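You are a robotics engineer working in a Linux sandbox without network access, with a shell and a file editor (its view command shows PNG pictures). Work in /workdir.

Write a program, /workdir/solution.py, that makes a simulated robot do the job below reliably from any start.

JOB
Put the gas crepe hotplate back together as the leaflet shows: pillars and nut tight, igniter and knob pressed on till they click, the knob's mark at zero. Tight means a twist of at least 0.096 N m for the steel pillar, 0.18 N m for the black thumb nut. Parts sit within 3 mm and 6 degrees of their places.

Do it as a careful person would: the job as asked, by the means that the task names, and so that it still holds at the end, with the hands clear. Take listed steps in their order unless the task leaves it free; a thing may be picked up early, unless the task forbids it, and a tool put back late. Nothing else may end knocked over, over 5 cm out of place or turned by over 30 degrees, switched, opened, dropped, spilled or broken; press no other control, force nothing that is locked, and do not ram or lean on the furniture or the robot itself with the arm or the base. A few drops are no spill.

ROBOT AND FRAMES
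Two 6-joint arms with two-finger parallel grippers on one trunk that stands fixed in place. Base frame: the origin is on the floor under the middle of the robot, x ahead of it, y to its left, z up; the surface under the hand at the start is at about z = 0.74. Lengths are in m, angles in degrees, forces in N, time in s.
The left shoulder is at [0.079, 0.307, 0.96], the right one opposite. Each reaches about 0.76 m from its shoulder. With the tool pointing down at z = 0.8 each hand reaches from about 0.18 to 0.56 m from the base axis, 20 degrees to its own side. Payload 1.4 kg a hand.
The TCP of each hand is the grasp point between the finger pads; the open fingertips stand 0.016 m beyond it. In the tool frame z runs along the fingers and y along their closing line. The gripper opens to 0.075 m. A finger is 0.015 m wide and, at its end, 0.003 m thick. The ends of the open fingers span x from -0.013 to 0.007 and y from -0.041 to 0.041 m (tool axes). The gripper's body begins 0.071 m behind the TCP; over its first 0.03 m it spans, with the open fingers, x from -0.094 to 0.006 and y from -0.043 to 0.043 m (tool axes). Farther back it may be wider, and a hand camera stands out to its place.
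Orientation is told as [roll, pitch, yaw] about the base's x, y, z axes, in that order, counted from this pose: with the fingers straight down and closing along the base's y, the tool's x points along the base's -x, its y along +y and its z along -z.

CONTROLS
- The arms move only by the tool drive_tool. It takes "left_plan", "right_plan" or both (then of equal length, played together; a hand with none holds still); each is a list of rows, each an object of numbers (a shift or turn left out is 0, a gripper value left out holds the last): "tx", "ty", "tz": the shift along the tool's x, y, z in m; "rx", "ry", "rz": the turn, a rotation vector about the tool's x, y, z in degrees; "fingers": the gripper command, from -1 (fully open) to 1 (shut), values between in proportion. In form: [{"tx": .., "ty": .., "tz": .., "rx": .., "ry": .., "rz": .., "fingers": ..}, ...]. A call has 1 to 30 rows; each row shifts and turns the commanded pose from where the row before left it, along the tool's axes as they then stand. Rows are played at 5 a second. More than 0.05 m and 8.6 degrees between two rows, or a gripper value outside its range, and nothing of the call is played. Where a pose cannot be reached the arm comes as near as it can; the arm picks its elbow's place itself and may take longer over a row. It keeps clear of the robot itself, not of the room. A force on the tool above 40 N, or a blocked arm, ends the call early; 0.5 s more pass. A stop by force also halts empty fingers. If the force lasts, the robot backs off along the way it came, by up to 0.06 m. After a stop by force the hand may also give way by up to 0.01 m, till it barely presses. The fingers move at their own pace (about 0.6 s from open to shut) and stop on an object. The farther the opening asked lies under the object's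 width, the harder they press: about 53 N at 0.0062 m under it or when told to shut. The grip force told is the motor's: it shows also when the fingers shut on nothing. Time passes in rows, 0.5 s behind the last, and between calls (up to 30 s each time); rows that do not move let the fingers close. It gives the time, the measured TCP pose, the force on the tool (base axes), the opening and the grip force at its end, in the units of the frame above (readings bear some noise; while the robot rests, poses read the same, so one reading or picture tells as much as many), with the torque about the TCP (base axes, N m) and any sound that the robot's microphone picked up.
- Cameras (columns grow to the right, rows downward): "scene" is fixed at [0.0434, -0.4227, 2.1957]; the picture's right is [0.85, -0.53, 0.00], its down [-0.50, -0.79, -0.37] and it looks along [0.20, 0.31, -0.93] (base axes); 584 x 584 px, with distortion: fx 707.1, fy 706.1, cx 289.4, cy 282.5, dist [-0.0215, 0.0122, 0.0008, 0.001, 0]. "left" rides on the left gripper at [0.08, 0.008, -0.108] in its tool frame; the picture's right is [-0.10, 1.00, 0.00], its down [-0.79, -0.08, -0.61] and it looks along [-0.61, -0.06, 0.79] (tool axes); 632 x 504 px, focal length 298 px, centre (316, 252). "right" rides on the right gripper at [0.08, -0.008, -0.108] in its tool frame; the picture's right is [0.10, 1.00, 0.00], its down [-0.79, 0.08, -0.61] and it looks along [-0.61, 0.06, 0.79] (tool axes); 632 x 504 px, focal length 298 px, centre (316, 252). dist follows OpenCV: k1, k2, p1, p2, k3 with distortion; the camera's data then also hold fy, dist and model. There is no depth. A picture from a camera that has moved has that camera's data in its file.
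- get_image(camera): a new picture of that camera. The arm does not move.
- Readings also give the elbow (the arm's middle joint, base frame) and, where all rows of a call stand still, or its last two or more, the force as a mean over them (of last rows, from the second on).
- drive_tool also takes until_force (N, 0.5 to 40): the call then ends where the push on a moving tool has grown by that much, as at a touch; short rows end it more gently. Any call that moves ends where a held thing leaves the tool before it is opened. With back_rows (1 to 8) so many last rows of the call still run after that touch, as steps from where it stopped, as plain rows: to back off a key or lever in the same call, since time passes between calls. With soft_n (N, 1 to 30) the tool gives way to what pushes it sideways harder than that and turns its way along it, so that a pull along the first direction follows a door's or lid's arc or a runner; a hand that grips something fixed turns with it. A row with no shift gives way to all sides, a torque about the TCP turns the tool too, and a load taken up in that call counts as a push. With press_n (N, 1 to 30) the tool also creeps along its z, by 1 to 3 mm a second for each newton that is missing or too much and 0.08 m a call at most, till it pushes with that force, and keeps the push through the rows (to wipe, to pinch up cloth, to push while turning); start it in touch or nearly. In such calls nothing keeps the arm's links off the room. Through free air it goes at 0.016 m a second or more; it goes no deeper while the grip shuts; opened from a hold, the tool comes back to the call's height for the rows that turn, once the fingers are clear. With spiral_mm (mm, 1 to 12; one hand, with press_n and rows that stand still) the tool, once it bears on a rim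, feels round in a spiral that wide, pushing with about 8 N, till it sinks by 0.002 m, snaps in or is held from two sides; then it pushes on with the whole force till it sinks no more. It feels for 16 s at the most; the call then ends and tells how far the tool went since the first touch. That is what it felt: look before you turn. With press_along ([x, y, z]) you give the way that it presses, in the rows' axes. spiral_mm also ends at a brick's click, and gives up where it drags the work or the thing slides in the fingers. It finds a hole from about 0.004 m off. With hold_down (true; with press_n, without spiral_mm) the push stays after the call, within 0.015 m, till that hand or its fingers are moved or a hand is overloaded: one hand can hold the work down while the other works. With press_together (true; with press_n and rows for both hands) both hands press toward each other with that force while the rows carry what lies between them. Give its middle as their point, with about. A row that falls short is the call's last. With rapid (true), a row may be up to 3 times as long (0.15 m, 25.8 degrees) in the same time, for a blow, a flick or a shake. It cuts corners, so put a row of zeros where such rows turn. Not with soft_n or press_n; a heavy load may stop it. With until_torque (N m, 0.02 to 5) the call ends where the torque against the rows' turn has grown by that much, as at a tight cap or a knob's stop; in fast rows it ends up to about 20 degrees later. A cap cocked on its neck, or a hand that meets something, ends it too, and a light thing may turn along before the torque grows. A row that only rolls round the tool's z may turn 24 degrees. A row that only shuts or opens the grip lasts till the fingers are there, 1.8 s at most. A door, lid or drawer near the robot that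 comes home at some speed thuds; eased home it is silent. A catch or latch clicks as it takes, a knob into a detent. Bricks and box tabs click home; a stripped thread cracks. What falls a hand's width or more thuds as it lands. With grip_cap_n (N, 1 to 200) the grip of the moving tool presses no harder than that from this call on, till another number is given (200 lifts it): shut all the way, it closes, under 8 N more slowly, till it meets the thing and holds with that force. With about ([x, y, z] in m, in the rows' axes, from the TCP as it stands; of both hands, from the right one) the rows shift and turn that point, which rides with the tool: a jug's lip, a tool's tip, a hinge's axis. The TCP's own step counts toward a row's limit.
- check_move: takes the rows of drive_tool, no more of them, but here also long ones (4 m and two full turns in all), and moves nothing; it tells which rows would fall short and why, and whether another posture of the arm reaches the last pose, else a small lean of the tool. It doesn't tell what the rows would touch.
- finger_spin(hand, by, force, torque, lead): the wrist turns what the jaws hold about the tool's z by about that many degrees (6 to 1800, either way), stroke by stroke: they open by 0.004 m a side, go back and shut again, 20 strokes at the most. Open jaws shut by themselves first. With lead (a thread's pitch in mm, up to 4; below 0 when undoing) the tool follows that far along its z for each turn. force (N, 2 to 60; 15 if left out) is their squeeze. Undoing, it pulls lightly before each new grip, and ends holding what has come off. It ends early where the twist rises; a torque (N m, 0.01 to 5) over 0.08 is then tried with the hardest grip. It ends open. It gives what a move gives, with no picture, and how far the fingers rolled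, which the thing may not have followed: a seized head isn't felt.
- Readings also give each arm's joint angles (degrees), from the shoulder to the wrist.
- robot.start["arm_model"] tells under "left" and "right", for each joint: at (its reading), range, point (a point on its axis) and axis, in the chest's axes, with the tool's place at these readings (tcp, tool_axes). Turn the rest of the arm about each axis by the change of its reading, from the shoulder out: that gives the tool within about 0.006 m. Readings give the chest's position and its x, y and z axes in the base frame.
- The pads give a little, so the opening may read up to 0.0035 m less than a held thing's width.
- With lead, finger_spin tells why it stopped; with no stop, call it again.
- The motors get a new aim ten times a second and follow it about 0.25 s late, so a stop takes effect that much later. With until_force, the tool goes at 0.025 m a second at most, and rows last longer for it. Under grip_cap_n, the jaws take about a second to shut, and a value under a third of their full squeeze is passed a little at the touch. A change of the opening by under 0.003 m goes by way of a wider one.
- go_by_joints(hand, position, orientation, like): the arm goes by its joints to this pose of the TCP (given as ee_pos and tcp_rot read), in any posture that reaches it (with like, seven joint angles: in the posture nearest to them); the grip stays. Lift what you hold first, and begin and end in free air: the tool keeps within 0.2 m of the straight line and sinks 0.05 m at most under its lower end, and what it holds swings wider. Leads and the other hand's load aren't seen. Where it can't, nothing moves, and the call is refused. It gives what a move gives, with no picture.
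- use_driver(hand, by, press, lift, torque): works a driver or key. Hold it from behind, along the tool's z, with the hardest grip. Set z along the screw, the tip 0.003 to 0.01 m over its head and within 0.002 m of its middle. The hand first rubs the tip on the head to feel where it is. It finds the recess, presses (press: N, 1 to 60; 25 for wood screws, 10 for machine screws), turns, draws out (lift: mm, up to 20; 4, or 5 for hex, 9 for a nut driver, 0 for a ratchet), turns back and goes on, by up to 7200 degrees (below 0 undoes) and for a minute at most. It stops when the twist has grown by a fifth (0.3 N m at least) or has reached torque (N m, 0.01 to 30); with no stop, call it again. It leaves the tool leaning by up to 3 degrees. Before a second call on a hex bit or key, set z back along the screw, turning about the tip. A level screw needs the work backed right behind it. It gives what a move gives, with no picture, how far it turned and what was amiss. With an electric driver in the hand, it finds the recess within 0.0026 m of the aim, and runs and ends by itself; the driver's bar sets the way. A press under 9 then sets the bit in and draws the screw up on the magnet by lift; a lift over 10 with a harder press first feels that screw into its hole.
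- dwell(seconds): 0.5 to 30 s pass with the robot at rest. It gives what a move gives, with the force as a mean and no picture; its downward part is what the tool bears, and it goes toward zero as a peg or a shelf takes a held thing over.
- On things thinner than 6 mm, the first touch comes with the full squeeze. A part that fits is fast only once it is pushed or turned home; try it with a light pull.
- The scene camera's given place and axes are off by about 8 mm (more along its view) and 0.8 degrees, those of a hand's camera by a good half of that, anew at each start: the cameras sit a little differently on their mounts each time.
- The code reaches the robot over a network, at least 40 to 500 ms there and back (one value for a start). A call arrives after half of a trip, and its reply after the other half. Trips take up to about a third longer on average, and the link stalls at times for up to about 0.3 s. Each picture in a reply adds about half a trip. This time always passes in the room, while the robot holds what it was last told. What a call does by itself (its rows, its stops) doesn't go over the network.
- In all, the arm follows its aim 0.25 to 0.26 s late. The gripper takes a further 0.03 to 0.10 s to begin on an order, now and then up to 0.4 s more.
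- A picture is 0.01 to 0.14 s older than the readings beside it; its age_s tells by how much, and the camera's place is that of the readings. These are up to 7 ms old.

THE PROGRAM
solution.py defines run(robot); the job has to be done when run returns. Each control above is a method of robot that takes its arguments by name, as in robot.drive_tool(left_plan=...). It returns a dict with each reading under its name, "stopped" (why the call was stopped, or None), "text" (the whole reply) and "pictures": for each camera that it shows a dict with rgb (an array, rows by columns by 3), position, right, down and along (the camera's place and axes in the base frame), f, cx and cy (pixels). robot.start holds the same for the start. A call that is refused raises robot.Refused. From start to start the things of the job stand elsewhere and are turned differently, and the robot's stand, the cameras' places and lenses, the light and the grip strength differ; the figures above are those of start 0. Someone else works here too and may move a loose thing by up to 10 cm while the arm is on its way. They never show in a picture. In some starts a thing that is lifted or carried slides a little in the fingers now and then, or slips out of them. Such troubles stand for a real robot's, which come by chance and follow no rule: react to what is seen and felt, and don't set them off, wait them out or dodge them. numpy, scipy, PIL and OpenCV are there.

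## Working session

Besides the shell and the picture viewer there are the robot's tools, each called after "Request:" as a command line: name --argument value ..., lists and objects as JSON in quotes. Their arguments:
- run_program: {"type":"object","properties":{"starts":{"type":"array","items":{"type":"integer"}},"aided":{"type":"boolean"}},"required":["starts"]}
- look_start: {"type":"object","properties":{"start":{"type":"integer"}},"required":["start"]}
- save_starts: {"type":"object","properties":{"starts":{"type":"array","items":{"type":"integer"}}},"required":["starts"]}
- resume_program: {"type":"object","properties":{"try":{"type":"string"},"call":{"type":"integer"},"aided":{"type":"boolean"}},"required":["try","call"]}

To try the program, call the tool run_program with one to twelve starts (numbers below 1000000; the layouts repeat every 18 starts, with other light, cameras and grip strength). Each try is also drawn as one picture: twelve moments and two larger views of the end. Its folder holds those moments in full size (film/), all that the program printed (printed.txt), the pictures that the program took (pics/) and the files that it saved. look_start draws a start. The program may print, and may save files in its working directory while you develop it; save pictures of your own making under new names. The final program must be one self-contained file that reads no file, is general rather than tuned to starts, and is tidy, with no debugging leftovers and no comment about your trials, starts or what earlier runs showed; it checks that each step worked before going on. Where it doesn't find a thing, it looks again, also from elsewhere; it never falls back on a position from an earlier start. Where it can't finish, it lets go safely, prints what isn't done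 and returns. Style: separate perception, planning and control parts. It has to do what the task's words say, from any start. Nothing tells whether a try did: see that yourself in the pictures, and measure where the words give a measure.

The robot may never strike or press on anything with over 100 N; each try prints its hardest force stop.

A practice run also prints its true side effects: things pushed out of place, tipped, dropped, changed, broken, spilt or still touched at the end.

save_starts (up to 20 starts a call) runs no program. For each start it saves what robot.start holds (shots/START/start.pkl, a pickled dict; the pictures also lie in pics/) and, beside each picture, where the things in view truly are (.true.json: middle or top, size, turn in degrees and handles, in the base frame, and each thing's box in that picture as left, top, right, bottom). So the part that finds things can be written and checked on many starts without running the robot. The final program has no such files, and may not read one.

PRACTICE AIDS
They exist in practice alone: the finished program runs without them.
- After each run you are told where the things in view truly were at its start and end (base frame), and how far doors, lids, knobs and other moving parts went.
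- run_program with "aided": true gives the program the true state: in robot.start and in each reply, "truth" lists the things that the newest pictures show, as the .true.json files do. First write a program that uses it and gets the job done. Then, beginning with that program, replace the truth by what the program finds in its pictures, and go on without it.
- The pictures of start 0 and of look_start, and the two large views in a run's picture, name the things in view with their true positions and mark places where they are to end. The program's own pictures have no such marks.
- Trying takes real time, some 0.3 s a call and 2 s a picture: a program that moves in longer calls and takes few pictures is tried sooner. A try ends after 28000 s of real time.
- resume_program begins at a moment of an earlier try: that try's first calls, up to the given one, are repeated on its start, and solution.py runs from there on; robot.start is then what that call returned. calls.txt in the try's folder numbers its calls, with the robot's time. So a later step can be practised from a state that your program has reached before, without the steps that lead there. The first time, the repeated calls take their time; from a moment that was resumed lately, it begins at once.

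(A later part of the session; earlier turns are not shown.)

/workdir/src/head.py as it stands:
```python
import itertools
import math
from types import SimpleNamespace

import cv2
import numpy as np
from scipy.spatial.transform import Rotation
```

View /workdir/view/a.png

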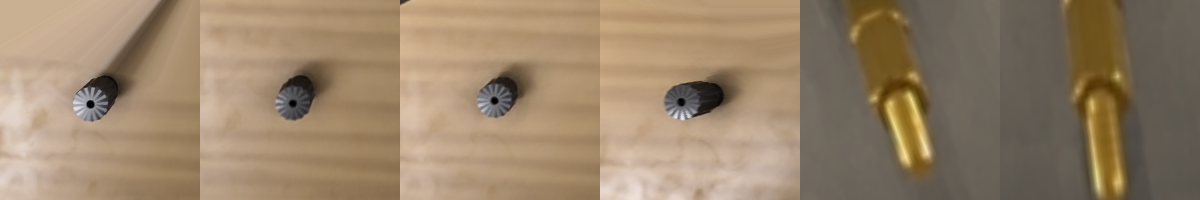

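```bash
cd /workdir; wc -l src/* dev/*.py; cat dev/build.py; cat dev/exE.py; cat dev/mode.py; cat dev/rec.py
```

```text
   201 src/a_kin.py
   251 src/b_vision.py
   112 src/c_shapes.py
   177 src/d_calib.py
   217 src/e_parts.py
   247 src/f_find.py
     8 src/head.py
   124 src/k_space.py
   151 src/l_plan.py
   142 src/m_motion.py
   157 src/p_bench.py
   230 src/q_hand.py
    83 src/r_job.py
     3 dev/build.py
    41 dev/common.py
    34 dev/data.py
     5 dev/ed.py
    23 dev/ex1.py
    22 dev/ex2.py
    37 dev/ex3.py
    30 dev/exA.py
    22 dev/exB.py
    26 dev/exC.py
     6 dev/exD.py
    33 dev/exE.py
    53 dev/exlib.py
    19 dev/fing.py
    48 dev/fing2.py
    49 dev/fit1.py
    21 dev/g1.py
    46 dev/g2.py
    49 dev/g3.py
    15 dev/g4.py
    14 dev/g5.py
     3 dev/g6.py
    29 dev/geo0.py
    10 dev/geo1.py
    72 dev/geo2.py
    43 dev/geo3.py
    28 dev/geo4.py
    16 dev/geo5.py
    34 dev/geo6.py
    30 dev/geo7.py
    65 dev/geo8.py
    17 dev/geo9.py
     9 dev/k1.py
    10 dev/k2.py
    35 dev/kin.py
    21 dev/kin0.py
    13 dev/lay.py
    12 dev/layouts.py
     7 dev/lg.py
    11 dev/load.py
     3 dev/mode.py
    14 dev/p1.py
    15 dev/p10.py
    54 dev/p11.py
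    13 dev/p12.py
    17 dev/p13.py
    23 dev/p14.py
    10 dev/p15.py
    26 dev/p16.py
     3 dev/p2.py
    15 dev/p3.py
     8 dev/p4.py
    10 dev/p5.py
    24 dev/p6.py
    15 dev/p7.py
    31 dev/p8.py
    15 dev/p9.py
    26 dev/pnp0.py
    52 dev/pnp1.py
    13 dev/pv.py
     6 dev/r1.py
    10 dev/r2.py
    34 dev/rec.py
    22 dev/replay.py
    17 dev/t1.py
    18 dev/t2.py
    12 dev/t3.py
    33 dev/t4.py
    17 dev/t5.py
    11 dev/t6.py
    17 dev/t7.py
     4 dev/t8.py
    14 dev/t_cal.py
     4 dev/v1.py
     7 dev/v2.py
     4 dev/v3.py
  3778 total
import sys,glob
parts=['/workdir/src/head.py']+sorted(glob.glob('/workdir/src/[a-y]_*.py'))+['/workdir/dev/'+a for a in sys.argv[1:]]
open('/workdir/solution.py','w').write('\n\n'.join(open(p).read().strip('\n')+'\n' for p in parts))
np.set_printoptions(precision=1,suppress=True,linewidth=200)
DBG=SimpleNamespace(robot=None,f=None,k=0,truth=[],skip=[],loose=[])
def dbg(*a,view=None,things=()):
    tag=''
    if view is not None:
        DBG.k+=1; tag='#%d'%DBG.k
        im=cv2.resize(view.rgb.astype(np.uint8),None,fx=2,fy=2,interpolation=cv2.INTER_CUBIC)
        for t in things:
            uv=view.project(t.pose.apply(t.kind.outline(t.pose.inv().apply(view.camera.p)).points))
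            for u,ok in zip(uv,view.shows(uv)):
                if np.abs(u).max()<3000: cv2.circle(im,tuple(int(x) for x in np.rint(((u+.5)*2-.5)*8)),8,(0,255,0) if ok else (255,0,255),-1,cv2.LINE_AA,3)
        os.makedirs('dbg',exist_ok=True); cv2.imwrite('dbg/%03d.jpg'%DBG.k,im[...,::-1],[1,88])
        DBG.robot.note(k=DBG.k,tag=a[0],camera=(view.camera.p,view.camera.R),mount=(view.mount.p,view.mount.R),things=[(t.kind.name,t.pose.p,t.pose.R) for t in things])
    print(DBG.robot.n,'%.0fs'%DBG.robot.t,*[np.round(x,2).tolist() if isinstance(x,list) else x for x in a],tag,file=DBG.f,flush=True)
def tru(bench,thing):
    """estimate minus truth (mm), both relative to the body"""
    T=DBG.robot.truth; B=[t for t in T if t['name']=='hotplate body'] or [t for t in DBG.robot.start.get('truth',[]) if t['name']=='hotplate body']
    L=[t for t in T if t['name']==thing.kind.name]
    if not B or not L: return ''
    R=rot_z(B[0]['yaw']+90); b=bench.calibration.body
    shift=b.p-(np.r_[B[0]['centre'][:2],.74]+R@[.0205,0,0])
    t=min(L,key=lambda t:length(np.array(t['centre'])+shift-thing.middle))
    return 'tru %s T%d Y%d z%.0f'%((thing.middle-shift-t['centre'])*1000,t['tilt'],t['yaw'],t['foot_top_z'][0]*1000-740)
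def dev_plan(job):
    b=job.bench; B=b.calibration.body
    dbg('survey',len(b.things),'table %.1f'%(b.table*1000),B.p*1000,'%.1f'%B.yaw,' '.join('%s %.2f'%(t.kind.name.split()[-1][:3],t.merit) for t in b.things))
    pickle.dump((B.p,B.R,[(t.kind.name,t.pose.p,t.pose.R,t.merit) for t in b.things],b.border,b.calibration.x),open('found.pkl','wb'))
    MODE(B)
def run(robot):
    import traceback
    robot=DBG.robot=Rec(robot); DBG.f=open('trace.txt','w'); job=Job(robot)
    try: job.work(); print('done',robot.t)
    except Exception as e: dbg(traceback.format_exc()); print('FAIL',robot.t,repr(e))
def MODE(B):
    if B.p[1]>.1: DBG.skip=[IGNITER,SHIELD,SLEEVE,BURNER,NUT,CAP]; DBG.loose=[PILLAR] if B.p[0]>.43 else []
    else: DBG.skip=[PILLAR,IGNITER,PLATE]
import pickle, time as _time, os
class Rec:
    """development wrapper: logs every call and reply; can replay the calls of an earlier try first"""
    def __init__(s,robot,replay=None,upto=0):
        s._r=robot; s.start=robot.start; s.Refused=robot.Refused; s._f=open('log.pkl','wb'); s.n=0; s.t=0; s.truth=[]; s.old=[]; s.upto=upto
        if replay:
            with open(replay,'rb') as f:
                while True:
                    try: e=pickle.load(f)
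                    except Exception: break
                    if e[1]!='note' and e[0]<=upto: s.old.append(e)
            for e in s.old:
                for c in e[3]['pictures'].values(): c['rgb']=cv2.imdecode(c['rgb'],1)
            s.start=s.old[0][3]
        s._put('start',{},s.start)
    def _put(s,name,kw,r):
        s.t=r.get('time_s',s.t); s.truth=r.get('truth',s.truth)
        r=dict(r); r.pop('arm_model',None)
        r['pictures']={c:{**p,'rgb':cv2.imencode('.png',p['rgb'])[1]} for c,p in r.get('pictures',{}).items()}
        pickle.dump((s.n,name,kw,r,_time.time()),s._f); s._f.flush()
    def note(s,**kw): s._put('note',kw,{})
    def __getattr__(s,name):
        f=getattr(s._r,name)
        def g(**kw):
            s.n+=1
            if s.n<=s.upto:
                e=s.old[s.n]; assert e[1]==name,(s.n,e[1],name)
                s._put(name,e[2],e[3])
                if 'refused' in e[3]: raise s.Refused(e[3]['refused'])
                return e[3]
            try: r=f(**kw)
            except s.Refused as e: s._put(name,kw,{'refused':str(e)}); raise
            s._put(name,kw,r); return r
        return g
```

```bash
cd /workdir; cat src/q_hand.py src/r_job.py
```

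```text
# ======================================================================================
# Control: picking up, fitting, pressing and tightening
# ======================================================================================

HOVER = 0.05
WEIGHTS = {PLATE: 7.0}
SLACK = {PLATE: 2.5, BURNER: 1.5, SHIELD: 0.7}

# For each kind, over its seat: the top of its peg, and the height to which it sinks by itself.
FITS = {PILLAR: (0.010, 0.003), IGNITER: (0.012, 0.002), SHIELD: (0.054, 0.0), SLEEVE: (0.052, 0.0), BURNER: (0.032, 0.0),
        NUT: (0.014, 0.003), CAP: (0.009, 0.0), PLATE: (0.0, 0.0), KNOB: (0.0125, 0.002)}

# For each threaded kind: the grip force under which the fingers slip, and the twist that counts as tight.
THREADS = {PILLAR: (42, 0.12), NUT: (42, 0.2)}

# Offsets (mm) at which a part that does not go on is tried again.
PROBES = [np.zeros(3)] * 2 + [bearing(a) * 1.6 for a in (0, 180, 90, 270)] + [bearing(a) * 3.0 for a in (0, 180, 60, 240, 120, 300)]

# How a part may shift in the fingers: as they close, on the way, and between two looks.
CLOSING, CARRYING, RESTING = np.array([(2, 0.7, 0.3, 1, 1, 1), (1, 0.7, 3, 1.5, 4, 1.5), (0.5, 0.4, 0.5, 0.7, 1, 0.7)])


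class Astray(Setback):
    """A thing is not where it was thought to be."""

    def __init__(self, thing):
        super().__init__(f"a {thing.kind.name} is not where it was")
        self.thing = thing


class Grasp:
    """A part in a hand."""

    def __init__(self, arm, leg):
        self.arm, self.thing, self.hold, self.yaw = arm, leg.thing, leg.hold, leg.yaw
        seen, meant = arm.pose.inv() @ self.thing.pose, self.hold.at(Pose(), self.yaw)
        self.in_tool = seen.shifted([0.0, -(seen @ meant).p[1], 0.0])

    @property
    def pose(self):
        return self.arm.pose @ self.in_tool

    @property
    def firm(self):
        return -0.0042 < self.arm.opening - self.hold.width < 0.003

    def tool_for(self, pose):
        return pose @ self.in_tool.inv()

    def refit(self, view, spread, others=()):
        """Measures how the part lies in the fingers; the spread's axes are across, along the closing line, and up."""
        tool = view.camera @ view.mount.inv()
        across = unit(np.cross(tool.R[:, 1], UP))
        pivot = Pose(tool.apply([-0.003, 0.0, 0.01]), np.c_[across, tool.R[:, 1], np.cross(across, tool.R[:, 1])])
        before = Thing(self.thing.kind, tool @ self.in_tool)
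        if self.thing.kind in (SHIELD, PLATE):
            spread = spread * [1, 1, 1, 2, 1, 3]
        after, share, count = seek_thing(before, view, spread, others, pivot)
        dbg("in hand", "%.2f/%d" % (share, count), (pivot.inv() @ after.pose).minus(pivot.inv() @ before.pose), view=view, things=[after])  #DBG
        if share > 0.35:
            self.in_tool = tool.inv() @ after.pose
        self.thing.pose = tool @ self.in_tool


class Hands:
    """The skills by which parts are moved and fastened."""

    def __init__(self, bench):
        self.bench, self.grasp = bench, None

    def watch(self, arm, thing, reaches=(6, 4, 2)):
        """Fits a thing in a new picture; tells how far (mm) from its last place it is."""
        view, spread = arm.picture(), LYING if thing.pose.tilt > 45 else (6, 6, 0.3, 0.2, 0.2, 4)
        if thing.seat is not None:
            self.bench.sight(arm, view)
            spread = (0.7, 0.7, 1, 0.7, 0.7, 3)
        fitted, share, count = fit_thing(thing, [view], spread, reaches, self.bench.neighbours(thing))
        shift = fitted.pose.minus(thing.pose)
        dbg("watch", "%.2f/%d" % (share, count), shift, tru(self.bench, fitted), view=view, things=[fitted])  #DBG
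        if share < 0.35 or count < 10:
            raise Astray(thing)
        if thing.seat is None:
            thing.pose = levelled(fitted.pose)
        return length(shift[:3])

    def reach_round(self, hand, thing, hold, yaw):
        """Brings the open fingers round a thing, once two pictures agree on where it is."""
        arm, way = self.bench.take_arm(hand), hold.way_out(thing.pose, yaw)

        def above(height):
            return within_reach(arm.linkage, hold.at(thing.pose, yaw).shifted(way * height))

        arm.settle(*self.bench.path(arm, above(HOVER + 0.01), hold.opening), opening=hold.opening, tries=1)
        self.watch(arm, thing, (14, 9, 5, 3, 2))
        for _ in range(3):
            arm.settle(above(HOVER - 0.01), tries=2, within=2.0)
            if self.watch(arm, thing) < 2.5:
                break
        else:
            raise Astray(thing)
        arm.settle(*[above(height) for height in np.linspace(HOVER - 0.018, 0.0, 5)], tries=3, shake=0.8, within=1.2)
        dbg("down", arm.pose.minus(above(0.0)))  #DBG
        return arm

    def pick(self, leg):
        thing, hold = leg.thing, leg.hold
        arm = self.reach_round(leg.hand, thing, hold, leg.yaw)
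        grasp = self.grasp = Grasp(arm, leg)
        arm.grip(hold.force)
        dbg("grip", "%.1f" % (arm.opening * 1000), arm.reply[arm.hand + "_gripper_force"])  #DBG
        if not grasp.firm:
            raise Astray(thing)
        grasp.refit(arm.picture(), CLOSING, self.bench.neighbours(thing))
        thing.seat, start = None, arm.pose
        if thing.kind in WEIGHTS:
            for share in (0.5, 1.0):
                arm.load = (UP * WEIGHTS[thing.kind] * share, grasp.in_tool.p)
                arm.move(start.raised(0.007 * share), shift=0.003, turn=0.7, rest=1)
        arm.move(*column(arm.linkage, start, start.p[2] + 0.03, 0.008), shift=0.01)
        dbg("lifted", arm.pose.minus(start.raised(0.03)), arm.reply[arm.hand + "_wrist_force"])  #DBG

    def let_go(self, arm, opening, way=UP):
        """Opens the fingers and draws them off the part."""
        arm.relax()
        arm.open(opening)
        self.grasp, start = None, arm.pose
        arm.creep(*[within_reach(arm.linkage, start.shifted(way * height)) for height in np.linspace(0.006, HOVER + 0.005, 9)], rest=1)

    def release(self):
        grasp = self.grasp
        grasp.thing.pose = grasp.pose
        self.let_go(grasp.arm, grasp.hold.opening, grasp.hold.way_out(grasp.pose, grasp.yaw))

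    def aim_at(self, goal, seated, spread):
        """Looks how the part lies in the fingers and, over the body, where its seat truly is."""
        grasp, bench = self.grasp, self.bench
        if not grasp.firm:
            raise Astray(grasp.thing)
        view = grasp.arm.picture()
        grasp.refit(view, spread)
        if seated:
            matched = bench.sight(grasp.arm, view, grasp.thing, SLACK.get(grasp.thing.kind, 0.0))
            dbg("sight", matched, "drift", (grasp.arm.drift @ goal).minus(goal), "part", grasp.pose.minus(goal), tru(bench, Thing(grasp.thing.kind, grasp.pose)))  #DBG
            if grasp.thing.kind is CAP:
                goal = self.on_burner(view, goal)
        return goal

    def on_burner(self, view, goal):
        """A cap's seat, moved to the nearest nozzle of the burner as the view shows it."""
        burner = next(thing for thing in self.bench.things if thing.kind is BURNER)
        fitted, share, count = fit_thing(burner, [view], (1, 1, 0.2, 0.3, 0.3, 2), (5, 3, 2), self.bench.neighbours(burner))
        dbg("burner", "%.2f/%d" % (share, count), fitted.pose.minus(burner.pose), view=view, things=[fitted])  #DBG
        nozzle = min((fitted if share > 0.3 else burner).pose.apply(NOZZLES), key=lambda point: length(point - goal.p))
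        return Pose([*nozzle[:2], goal.p[2]], goal.R)

    def lower(self, goal, height):
        """Lowers the part in stages toward this height over the goal, while it follows. Returns its height."""
        grasp = self.grasp
        aimed = grasp.pose.p[2] - goal.p[2]
        while True:
            start, aimed = aimed, max(height, aimed - 0.01)
            steps = np.linspace(start, aimed, 2 + int((start - aimed) / 0.002))[1:]
            grasp.arm.creep(*[grasp.tool_for(goal.raised(z)) for z in steps])
            reached = grasp.pose.p[2] - goal.p[2]
            dbg("lower %.1f" % (aimed * 1000), grasp.pose.minus(goal), grasp.arm.sounds)  #DBG
            if aimed <= height or reached > aimed + 0.008:
                return reached

    def place(self, goal, seated):
        """Carries the held part over its goal and lowers it till it sits."""
        grasp = self.grasp
        arm, (peg, rest) = grasp.arm, FITS[grasp.thing.kind] if seated else (0.0, 0.0)
        arm.settle(*self.bench.path(arm, grasp.tool_for(goal.raised(peg + 0.026)), grasp=grasp), tries=1, shift=0.03)
        goal, arm.sounds = self.aim_at(goal, seated, CARRYING), ""
        arm.settle(within_reach(arm.linkage, grasp.tool_for(goal.raised(peg + 0.007))), tries=2, within=1.5)
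        for probe in PROBES:
            goal = self.aim_at(goal, seated, RESTING)
            trial = goal.shifted(probe / 1000)
            arm.settle(grasp.tool_for(trial.raised(peg + 0.004)), within=0.9, shake=0.9)
            dbg("over", probe, grasp.pose.minus(trial))  #DBG
            reached = self.lower(trial, rest - 0.006)
            grasp.thing.pose = grasp.pose
            if reached < rest + 0.004:
                return goal
            self.aim_at(goal, seated, RESTING)  #DBG
            arm.creep(*[grasp.tool_for(trial.raised(z)) for z in np.linspace(reached, peg + 0.005, 3 + int(abs(peg - reached) / 0.004))])
        raise Setback(f"a {grasp.thing.kind.name} does not go on")

    def click(self, goal):
        """Presses the held part home, ever harder, till it is heard to click."""
        grasp, arm = self.grasp, self.grasp.arm
        for force in (2, 4, 6, 9, 12, 15, 19):
            if arm.sounds:
                break
            arm.load = (-UP * force, grasp.in_tool.p)
            arm.creep(*[grasp.tool_for(goal.raised(-0.002))] * 4)
            dbg("press", force, grasp.pose.minus(goal), arm.sounds)  #DBG
        if not arm.sounds:
            raise Setback(f"a {grasp.thing.kind.name} does not click home")

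    def tighten(self, thing):
        """Screws a part down stroke by stroke, till it has twice resisted. The fingers slip before the thread is overloaded."""
        space, (force, tight) = self.bench.space.without(thing), THREADS[thing.kind]
        plans = {hand: plan_stroke(self.bench.calibration.linkage(hand), thing.kind, thing.pose, space) for hand in HANDS}
        hand = max(HANDS, key=lambda hand: plans[hand][0] if plans[hand] else -math.inf)
        if not plans[hand]:
            raise Setback(f"a {thing.kind.name} cannot be turned")
        _, hold, first, last = plans[hand]
        dbg("strokes", hand, first, last, angle_between(hold.tool.R[:, 2], -UP))  #DBG
        arm = self.reach_round(hand, thing, hold, first)
        stroke = [hold.at(thing.pose, yaw) for yaw in np.linspace(first, last, 2 + int((first - last) / 13))]
        pace = dict(turn=16, rapid=True)

        def swing():
            arm.move(*stroke[1:], rest=2, **pace)
            return arm.twist(thing.pose.p)

        idle, resisted = swing(), 0
        for count in range(2 + int(2400 / (first - last))):
            arm.move(*stroke[::-1], **pace)
            arm.grip(force)
            if abs(arm.opening - hold.width) > 0.004:
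                raise Astray(thing)
            resisted = resisted + 1 if swing() - idle > tight else 0
            dbg("stroke", (count + 1) * (first - last), arm.pose.minus(stroke[-1]), "%.2f idle %.2f" % (arm.twist(thing.pose.p), idle), arm.reply[hand + "_moment"][2], "%.1f" % (arm.opening * 1000), arm.sounds)  #DBG
            if resisted == 2:
                self.let_go(arm, hold.opening)
                return arm
            arm.open(hold.opening)
        raise Setback(f"a {thing.kind.name} does not get tight")
# ======================================================================================
# The job, step by step as the leaflet lists it
# ======================================================================================

ATTEMPTS = 6


class Job:
    def __init__(self, robot):
        self.bench = Bench(robot)
        self.hands = Hands(self.bench)

    def choose_leg(self, kind, seat):
        """The next leg of the loose part that is easiest to bring to this seat."""
        bench = self.bench
        linkages = {hand: bench.calibration.linkage(hand) for hand in HANDS}
        loose = [thing for thing in bench.things if thing.kind is kind and thing.seat is None]
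        for thing in sorted(loose, key=lambda thing: (thing.pose.tilt > 45, length(thing.middle - bench.calibration.body.p))):
            leg = plan_leg(linkages, thing, bench.calibration.body @ seat, bench.space, bench.border)
            if leg:
                return leg
        raise Setback(f"no {kind.name} is within reach")

    def carry(self, kind, seat):
        """Takes a loose part to this seat, or to a stop on its way there."""
        hands, leg = self.hands, self.choose_leg(kind, seat)
        thing, arm = leg.thing, self.bench.arms[leg.hand]
        dbg("==", kind.name, leg.hand, leg.final, "cost %.1f" % leg.cost, "lean %.0f" % angle_between(leg.hold.tool.R[:, 2], -UP), thing.pose.p * 1000)  #DBG
        hands.pick(leg)
        goal = hands.place(leg.goal, leg.final)
        if leg.final and kind in (IGNITER, KNOB):
            hands.click(goal)
        hands.release()
        thing.pose, thing.seat = (goal.raised(FITS[kind][1] * (kind in THREADS)), seat) if leg.final else (goal, None)
        self.bench.calibration.bare &= not (leg.final and kind is SHIELD)
        try:  #DBG
            hands.watch(arm, thing)
        except Astray:  #DBG
            dbg("!! not seen")  #DBG

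    def recover(self):
        """Gets the hand clear after a setback; what it holds is put down on the table."""
        bench, hands = self.bench, self.hands
        arm, grasp = bench.arms[bench.busy], hands.grasp
        if grasp and grasp.firm:
            kind, space = grasp.thing.kind, bench.space.without(grasp.thing)
            spots = [Pose(spot, rot_z(yaw)) for spot in free_spots(kind, space, bench.border, [arm.hand], 8) for yaw in YAWS]
            costs = tool_costs(arm.linkage, [grasp.tool_for(spot) for spot in spots], gripper_balls(grasp.hold.opening), space)
            goal = hands.place(spots[int(np.argmin(costs))], False)
            hands.release()
            grasp.thing.pose = goal
        else:
            hands.let_go(arm, max(arm.opening, grasp.hold.opening if grasp else 0.04))

    def mount(self, kind, seat):
        """Brings a part of this kind to its seat and fastens it."""
        bench, hands = self.bench, self.hands
        for _ in range(ATTEMPTS):
            try:
                while not any(thing.seat is seat for thing in bench.things):
                    self.carry(kind, seat)
                thing = next(thing for thing in bench.things if thing.seat is seat)
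                if kind in THREADS:
                    if kind in DBG.loose: return  #DBG
                    arm = hands.tighten(thing)
                    thing.pose = bench.calibration.body @ seat
                    hands.watch(arm, thing)
                return
            except Setback as setback:
                dbg("!!", setback)  #DBG
                if "reach" in str(setback) or "not go on" in str(setback) or "tight" in str(setback): raise  #DBG
                self.recover()
                if isinstance(setback, Astray) and setback.thing.seat is None:
                    bench.search(setback.thing)
        raise Setback(f"a {kind.name} could not be mounted")

    def work(self):
        self.bench.survey()
        dev_plan(self)  #DBG
        for kind, seats in SEATS.items():
            if kind in DBG.skip: continue  #DBG
            for seat in seats:
                self.mount(kind, seat)
```

```bash
cd /workdir; cat src/head.py src/a_kin.py src/m_motion.py src/p_bench.py
```

```text
import itertools
import math
from types import SimpleNamespace

import cv2
import numpy as np
from scipy.spatial.transform import Rotation

# ======================================================================================
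# Geometry and kinematics
# ======================================================================================

UP = np.array([0.0, 0.0, 1.0])
TOOL_DOWN = np.diag([-1.0, 1.0, -1.0])
HANDS = ("left", "right")
SIDE = {"left": 1.0, "right": -1.0}
OTHER = {"left": "right", "right": "left"}
JOINT_RANGE = np.array([[-148, 173], [-88, 118], [2, 175], [-88, 88], [2, 178], [-118, 118]], float)
UPPER_ARM = 0.264
FOREARM = np.array([0.245, 0.0, 0.06])
FOREARM_LENGTH = float(np.linalg.norm(FOREARM))
FOREARM_BEND = math.degrees(math.atan2(FOREARM[2], FOREARM[0]))
WRIST_LINK = 0.074
WRIST_TO_TCP = np.array([0.044, 0.0, 0.1664])
MAX_OPENING = 0.075


def rot_x(deg):
    c, s = math.cos(math.radians(deg)), math.sin(math.radians(deg))
    return np.array([[1, 0, 0], [0, c, -s], [0, s, c]])


def rot_y(deg):
    c, s = math.cos(math.radians(deg)), math.sin(math.radians(deg))
    return np.array([[c, 0, s], [0, 1, 0], [-s, 0, c]])


def rot_z(deg):
    c, s = math.cos(math.radians(deg)), math.sin(math.radians(deg))
    return np.array([[c, -s, 0], [s, c, 0], [0, 0, 1]])


def rot_vec(deg):
    """Rotation matrix of a rotation vector given in degrees."""
    return cv2.Rodrigues(np.radians(np.asarray(deg, float)))[0]


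def vec_of(R):
    """Rotation vector, in degrees, of a rotation matrix."""
    return np.degrees(Rotation.from_matrix(R).as_rotvec())


def unit(v):
    v = np.asarray(v, float)
    return v / np.maximum(np.linalg.norm(v, axis=-1, keepdims=True), 1e-12)


def length(v):
    return float(np.linalg.norm(v))


def wrap(deg, period=360.0):
    return (deg + period / 2) % period - period / 2


def heading(v):
    return math.degrees(math.atan2(v[1], v[0]))


def bearing(deg):
    return np.array([math.cos(math.radians(deg)), math.sin(math.radians(deg)), 0.0])


def angle_between(a, b):
    return math.degrees(math.acos(float(np.clip(unit(a) @ unit(b), -1, 1))))


def turn_onto(a, b):
    """The smallest rotation that takes direction a to direction b."""
    return rot_vec(unit(np.cross(a, b)) * angle_between(a, b))


class Pose:
    """A rigid transform: position p and axes R."""

    def __init__(self, p=(0.0, 0.0, 0.0), R=None):
        self.p = np.array(p, float)
        self.R = np.eye(3) if R is None else np.array(R, float)

    def __matmul__(self, other):
        return Pose(self.p + self.R @ other.p, self.R @ other.R)

    def inv(self):
        return Pose(-self.R.T @ self.p, self.R.T)

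    def apply(self, points):
        return np.asarray(points, float) @ self.R.T + self.p

    def shifted(self, by):
        return Pose(self.p + by, self.R)

    def raised(self, by):
        return Pose(self.p + UP * by, self.R)

    def turned(self, R, about):
        return Pose(about + R @ (self.p - about), R @ self.R)

    def nudged(self, x):
        """Shifted by x[:3] (mm) and turned by x[3:] (degrees), both in the parent's axes."""
        return Pose(self.p + np.asarray(x[:3]) / 1000, rot_vec(x[3:6]) @ self.R)

    def minus(self, other):
        """The nudge that leads from other to this pose."""
        return np.r_[(self.p - other.p) * 1000, vec_of(self.R @ other.R.T)]

    def blend(self, other, t):
        return self.nudged(other.minus(self) * t)

    @property
    def yaw(self):
        return heading(self.R[:, 0])

    @property
    def tilt(self):
        return angle_between(self.R[:, 2], UP)


def arm_base(hand):
    return np.array([0.06, 0.3 * SIDE[hand], 0.96])


def nearest_hand(point):
    return "left" if point[1] > 0 else "right"


def forward(hand, q):
    """The tool's pose for six joint angles."""
    s = SIDE[hand]
    swivel = rot_z(-s * q[0])
    elbow = arm_base(hand) + swivel[:, 0] * 0.02 + swivel @ rot_y(q[1])[:, 2] * UPPER_ARM
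    knuckle = elbow + swivel @ rot_y(q[1] + q[2] - 90) @ FOREARM
    pitched = swivel @ rot_y(q[1] + q[2] + q[3] - 180)
    R = pitched @ rot_x(s * (q[4] - 90)) @ rot_z(s * q[5]) @ TOOL_DOWN
    return Pose(knuckle - pitched[:, 2] * WRIST_LINK + R @ WRIST_TO_TCP, R)


def inverse(hand, tool):
    """Joint angles (elbow up) for a tool pose; a pose too far off gives the stretched arm."""
    s = SIDE[hand]
    w = tool.p - tool.R @ WRIST_TO_TCP - arm_base(hand)
    swivel = heading(w)
    M = rot_z(-swivel) @ tool.R @ TOOL_DOWN
    pitch = math.degrees(math.atan2(M[0, 2], M[2, 2]))
    lean = -math.degrees(math.asin(float(np.clip(M[1, 2], -1, 1))))
    roll = math.degrees(math.atan2(M[1, 0], M[1, 1]))
    ahead = math.hypot(w[0], w[1]) - 0.02 + WRIST_LINK * math.sin(math.radians(pitch))
    above = w[2] + WRIST_LINK * math.cos(math.radians(pitch))
    c = (ahead ** 2 + above ** 2 - UPPER_ARM ** 2 - FOREARM_LENGTH ** 2) / (2 * UPPER_ARM * FOREARM_LENGTH)
    c = min(1.0, max(-1.0, c))
    bend = math.acos(c)
    q2 = math.degrees(math.atan2(ahead, above)
                      - math.atan2(FOREARM_LENGTH * math.sin(bend), UPPER_ARM + FOREARM_LENGTH * c))
    q3 = math.degrees(bend) + FOREARM_BEND
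    return np.array([-s * swivel, q2, q3, pitch + 180 - q2 - q3, 90 + s * lean, s * roll])


def joint_margin(q):
    """Degrees left to the nearest joint limit or to the stretched elbow."""
    return float(min((q - JOINT_RANGE[:, 0]).min(), (JOINT_RANGE[:, 1] - q).min(), (q[2] - FOREARM_BEND - 8) / 2))


class Linkage:
    """An arm's true kinematics, between its joint readings and the tool's real pose.

    The errors are six joint offsets, and the shift (mm) and tilt (degrees) of the arm's footing.
    The drift is what a picture has shown of the remaining error at the present place."""

    TIP = Pose([0.0006, 0.0, 0.0018])

    def __init__(self, hand, errors, drift=Pose()):
        self.hand, self.offsets = hand, errors[:6]
        tilted = Pose().turned(rot_vec([errors[8], errors[9] - 0.8, 0]), arm_base(hand))
        self.footing = drift @ tilted.shifted([0.002 + errors[6] / 1000, errors[7] / 1000, 0])
        self.unfooting, self.untip = self.footing.inv(), self.TIP.inv()

    def deviation(self, q):
        """True minus read angles: the offsets and the sag under the arm's own weight."""
        upper, fore, lean, side, roll = np.radians([q[1], q[1] + q[2] - FOREARM_BEND, 180 - q[1] - q[2] - q[3], q[4] - 90, q[5]])
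        wrist = math.sin(lean) - 0.1 * math.cos(lean) * math.cos(roll)
        return self.offsets + [0, 0.2 + 0.34 * (math.sin(upper) + 0.6 * math.sin(fore) + 0.17 * math.sin(lean)), 0.18,
                               0.58 * wrist + 0.15 * math.tanh(12 * wrist), -0.38 * math.cos(lean) * math.sin(side), 0]

    def pose(self, q):
        return self.footing @ forward(self.hand, q + self.deviation(q)) @ self.TIP

    def joints(self, pose):
        q = inverse(self.hand, self.unfooting @ pose @ self.untip)
        return q - self.deviation(q - self.offsets)


def read_pose(reply, hand):
    roll, pitch, yaw = reply[hand + "_tcp_rot"]
    return Pose(reply[hand + "_ee_pos"], rot_z(yaw) @ rot_y(pitch) @ rot_x(roll) @ TOOL_DOWN)


def tool_axes(yaw, lean=0.0):
    """Axes of a tool whose fingers lean by so many degrees from straight down toward the heading yaw."""
    return rot_z(yaw) @ rot_y(-lean) @ TOOL_DOWN

# ======================================================================================
# Control: moving the arms
# ======================================================================================

ROW_SHIFT, ROW_TURN, ROWS_PER_CALL = 0.045, 8.0, 30
ROW_KEYS = ("tx", "ty", "tz", "rx", "ry", "rz")
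STIFFNESS = np.radians([80.0, 80.0, 80.0, 10.0, 10.0, 10.0])
DITHER = np.array([0.3, 0.8, -0.7, 0.6, 0.6, 0.5])


class Setback(Exception):
    """A step did not work out; it may be tried again."""


def fingers_for(opening):
    return float(np.clip(1 - 2 * opening / MAX_OPENING, -1, 1))


def strain(hand, q, force, point):
    """How far beyond q the joints must aim to exert a force at a point (tool frame), in degrees."""
    here = forward(hand, q).apply(point)
    levers = np.array([forward(hand, q + d).apply(point) - here for d in np.eye(6) * 0.01]) / math.radians(0.01)
    return levers @ force / STIFFNESS


class Arm:
    """One arm. All poses given to it and told by it are true ones, corrected by the calibration.

    The joints stick within a few tenths of a degree of their aim. A fading dither leaves them in
    the middle of that play, where the readings also tell where the aim is."""

    def __init__(self, robot, hand, calibration):
        self.robot, self.hand, self.calibration = robot, hand, calibration
        self.load, self.drift, self.sounds = None, Pose(), ""
        self.absorb(robot.start)
        self.aim = self.q

    def absorb(self, reply):
        self.reply = reply
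        self.q = inverse(self.hand, read_pose(reply, self.hand))
        self.opening = reply[self.hand + "_width"]
        self.sounds += str(reply.get("heard", ""))
        return reply

    @property
    def linkage(self):
        return self.calibration.linkage(self.hand, self.drift)

    @property
    def pose(self):
        return self.linkage.pose(self.q)

    @property
    def aimed_pose(self):
        return self.linkage.pose(2 * self.aim - self.loaded(self.aim))

    def rows(self, joints, shift=ROW_SHIFT, turn=ROW_TURN):
        """Rows that lead the aim through these joint angles; the aim is taken to follow them."""
        rows = []
        for goal in joints:
            for count in itertools.count(1):
                chain = [forward(self.hand, self.aim + (goal - self.aim) * k / count) for k in range(count + 1)]
                steps = [a.inv() @ b for a, b in zip(chain, chain[1:])]
                if all(length(step.p) <= shift and length(vec_of(step.R)) <= turn for step in steps):
                    break
            rows += [dict(zip(ROW_KEYS, map(float, np.r_[step.p, vec_of(step.R)]))) for step in steps]
            self.aim = goal
        return rows

    def play(self, rows, **options):
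        for first in range(0, len(rows), ROWS_PER_CALL):
            plan = {self.hand + "_plan": rows[first:first + ROWS_PER_CALL]}
            if self.absorb(self.robot.drive_tool(**plan, **options))["stopped"]:
                self.aim = self.q
                raise Setback(f"the {self.hand} arm stopped: {self.reply['stopped']}")

    def joints(self, poses):
        linkage = self.linkage
        return [self.loaded(linkage.joints(pose)) for pose in poses]

    def loaded(self, q):
        return q if self.load is None else q + strain(self.hand, q, *self.load)

    def move(self, *poses, opening=None, shift=ROW_SHIFT, turn=ROW_TURN, rest=0, **options):
        rows = self.rows(self.joints(poses), shift, turn) + [{} for _ in range(rest)]
        if opening is not None:
            rows[0]["fingers"] = fingers_for(opening)
        self.play(rows, **options)

    def line(self, goal, step=0.02):
        start = self.aimed_pose
        count = max(1, math.ceil(length(goal.p - start.p) / step))
        return [start.blend(goal, (k + 1) / count) for k in range(count)]

    @staticmethod
    def dither(q):
        """The nearer the elbow is to straight, the less shoulder and elbow may shake without it reading as a force."""
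        share = np.clip((q[2] - FOREARM_BEND) / 34, 0.3, 1)
        return DITHER * [1, share, share, 1, 1, 1]

    def settle(self, *poses, within=0.9, tries=3, shake=1.0, opening=None, **pace):
        """Moves in free air through these poses and brings the tool exactly to the last."""
        joints = self.joints(poses)
        for attempt in range(tries):
            dither = self.dither(joints[-1]) * shake
            fading = [joints[-1] + dither * size * (-1) ** k for k, size in enumerate(np.linspace(1, 0.25, 8))]
            rows = self.rows(joints, **pace) + self.rows(fading + joints[-1:])
            if opening is not None:
                rows[0]["fingers"], opening = fingers_for(opening), None
            self.play(rows)
            self.aim, joints = self.aim + (self.loaded(self.q) - self.aim) * (0.6 if attempt else 0.9), joints[-1:]
            if length(poses[-1].minus(self.pose) * [1, 1, 0.4, 1, 1, 0.5]) < within:
                break

    def creep(self, *poses, shake=0.6, rest=0, **options):
        """A slow move through close poses; a steady dither keeps the joints from sticking."""
        joints = self.joints(poses)
        shaken = [q + self.dither(q) * shake * (-1) ** k for k, q in enumerate(joints)]
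        self.play(self.rows(shaken + joints[-1:]) + [{} for _ in range(rest)], **options)

    def twist(self, point):
        """The torque on the tool about the upright through a point."""
        force, moment = (np.array(self.reply[self.hand + key]) for key in ("_wrist_force", "_moment"))
        return float((moment + np.cross(self.pose.p - point, force))[2])

    def relax(self):
        """Takes all strain off the tool where it is."""
        self.load = None
        self.play(self.rows([self.q], shift=0.004))

    def grip(self, force):
        self.play([{"fingers": 1.0}], grip_cap_n=force)

    def open(self, opening):
        self.play([{"fingers": fingers_for(opening)}])

    def picture(self):
        reply = self.robot.get_image(camera=self.hand)
        self.sounds += str(reply.get("heard", ""))
        view = self.calibration.place_view(View(reply["pictures"][self.hand], self.hand, self.opening))
        view.camera = self.drift @ view.camera
        return view
# ======================================================================================
# Control: the work bench, its calibration and the survey of the table
# ======================================================================================

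# Points that the survey looks at, in the body's frame; y is counted toward the looking hand's side.
SURVEY = [(-0.2, 0.06), (-0.21, 0.2), (-0.23, 0.33), (-0.23, 0.46), (-0.17, 0.52), (-0.13, 0.42), (-0.14, 0.28),
          (0.04, 0.46), (0.2, 0.36), (0.1, 0.24), (0.2, 0.1)]
INVENTORY = [LEAFLET, PLATE, SHIELD, BURNER, BOARD, SLEEVE, KNOB, NUT, IGNITER] + [PILLAR] * 3 + [CAP] * 6
SURE_MERIT = 0.4


class Bench:
    """The robot with all that it knows of the table."""

    def __init__(self, robot):
        self.robot, self.calibration = robot, Calibration()
        self.arms = {hand: Arm(robot, hand, self.calibration) for hand in HANDS}
        self.things, self.wood, self.border, self.busy = [], {}, None, None

    @property
    def table(self):
        return self.calibration.table

    @property
    def space(self):
        known = self.calibration.body_slot is not None
        return Space(self.table, self.things + ([Thing(BODY, self.calibration.body)] if known else []))

    def take_arm(self, hand):
        """The arm to work with; the other one goes to rest first."""
        if self.busy != hand:
            self.busy = hand
            self.travel(self.arms[OTHER[hand]], rest_pose(OTHER[hand]))
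        return self.arms[hand]

    def path(self, arm, goal, opening=0.0, grasp=None):
        """A free way for the hand, and what it holds, from where it is to the goal."""
        arm.drift = Pose()
        balls, space = gripper_balls(max(arm.opening, opening)), self.space
        if grasp:
            balls, space = np.r_[balls, load_balls(grasp.thing.kind, grasp.in_tool)], space.without(grasp.thing)
        return plan_path(arm.linkage, arm.pose, within_reach(arm.linkage, goal), space, balls)

    def travel(self, arm, goal, opening=None, **options):
        arm.move(*self.path(arm, goal, opening or 0.0), opening=opening, **options)

    def sight(self, arm, view, held=None, slack=0.0):
        """Matches a view with the body, which makes the arm's moves nearby exact. Tells whether it did."""
        clear = view.clear.copy()
        for thing in self.things:
            if thing is held or (thing.seat is not None and thing.kind is not SHIELD):
                thing.blot_out(view)
        matched = self.calibration.sight_body(view, False, slack)
        if matched:
            arm.drift = view.camera @ (self.calibration.linkage(arm.hand).pose(view.q) @ view.mount).inv()
        view.clear = clear
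        return matched

    def neighbours(self, thing):
        """The things that may hide a part of this one."""
        return [other for other in self.space.things if other is not thing
                and length((other.middle - thing.middle)[:2]) < thing.kind.radius + other.kind.radius + 0.08]

    def look_at(self, hand, target, distance, earlier=None, **wishes):
        """A picture of the target, from another side than the earlier poses, to which it adds its own."""
        earlier = [] if earlier is None else earlier
        pose = plan_look(self.calibration.linkage(hand), target, distance, self.space, earlier, **wishes)
        if pose is None:
            return None
        arm = self.take_arm(hand)
        self.travel(arm, pose, opening=MAX_OPENING, rest=1)
        earlier.append(pose)
        return arm.picture()

    def spot_body(self):
        views = [self.calibration.place_view(View(self.robot.start["pictures"][hand], hand, self.arms[hand].opening))
                 for hand in HANDS if hand in self.robot.start["pictures"]]
        for x, y in ((0.45, 0.05), (0.45, -0.1), (0.6, 0.2), (0.6, -0.2), (0.35, 0.3), (0.35, -0.3), (0.65, 0.0)):
            body = find_body(views, self.table)
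            if body is not None:
                return body
            view = self.look_at("left" if y > 0 else "right", np.array([x, y, self.table]), 0.36, floor=0.18)
            views = [view] if view else []
        raise Setback("the hotplate's body was not found")

    def calibrate(self, hand, rough):
        """Views of the body from several sides tell the arm's errors and the body's place."""
        calibration, poses, views, fitted = self.calibration, [], [], 0
        for _ in range(3):
            fresh = [self.look_at(hand, rough.apply([-0.03, 0.0, 0.05]), 0.24, poses, steep=0.3, floor=0.15)
                     for _ in range(2 if views else 5)]
            fresh = [view for view in fresh if view]
            if not views:
                calibration.learn_mount(fresh)
            if calibration.body_slot is None:
                calibration.put_body(find_body(fresh[:2], self.table) or rough, 15, 6)
            for view in fresh:
                fitted += calibration.sight_body(calibration.place_view(view))
                calibration.solve(afresh=True)
            views += fresh
            if fitted >= 4:
                return views
        raise Setback(f"the {hand} camera could not be matched with the hotplate's body")

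    def sweep(self, hand, shift=0.0):
        """Pictures of this hand's half of the table."""
        poses = []
        targets = [self.calibration.body.apply([x + shift, (y - shift) * SIDE[hand], 0.0]) for x, y in SURVEY]
        views = [self.look_at(hand, target, 0.28, poses, steep=2.0, floor=0.15) for target in targets]
        return [view for view in views if view]

    def chart(self, views, middle, reach, known):
        for view in views:
            dye(self.calibration.place_view(view), self.wood[view.hand])
        return Chart(views, self.table, middle, np.array(reach), [Thing(BODY, self.calibration.body), *known], self.border)

    def survey(self):
        """Calibrates both arms and finds all things; it looks again at what is doubtful or missing."""
        rough, views = self.spot_body(), []
        for hand in HANDS:
            fresh = self.calibrate(hand, rough)
            rough = self.calibration.body
            fresh += self.sweep(hand)
            self.wood[hand] = wood_tint(fresh)
            views += fresh
        for shift in (0.04, -0.03, None):
            chart = self.chart(views, rough.p, (0.36, 0.66), [])
            self.things, self.border = chart.find(INVENTORY), chart.border
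            doubtful = [thing for thing in self.things if thing.merit < SURE_MERIT and isinstance(thing.kind, Turned)]
            if shift is None or (len(self.things) == len(INVENTORY) and not doubtful):
                return
            for thing in sorted(doubtful, key=lambda thing: thing.middle[1]):
                views += self.close_views(thing.middle, 2)
            if len(self.things) < len(INVENTORY):
                views += [view for hand in HANDS for view in self.sweep(hand, shift)]

    def close_views(self, point, count, distance=0.22):
        hand, poses = nearest_hand(point), []
        return [view for view in (self.look_at(hand, point, distance, poses, floor=0.1) for _ in range(count)) if view]


    def search(self, thing):
        """Looks for a thing that is no longer where it was, in ever wider rounds."""
        others, spot, views = [other for other in self.things if other is not thing], thing.middle * [1, 1, 0] + UP * self.table, []
        for reach in (0.13, 0.22, None):
            if reach:
                views += self.close_views(spot, 3, 0.16 + reach)
                chart = self.chart(views, spot, [reach + thing.kind.radius] * 2, others)
            else:
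                views += [view for hand in HANDS for view in self.sweep(hand)]
                chart = self.chart(views, self.calibration.body.p, (0.36, 0.66), others)
            for found in chart.find([thing.kind]):
                dbg("search", thing.kind.name, reach, found.pose.p * 1000, found.pose.tilt, found.merit)  #DBG
                thing.pose, thing.seat = found.pose, None
                return
        self.things.remove(thing)
        raise Setback(f"a {thing.kind.name} was not found again")
```

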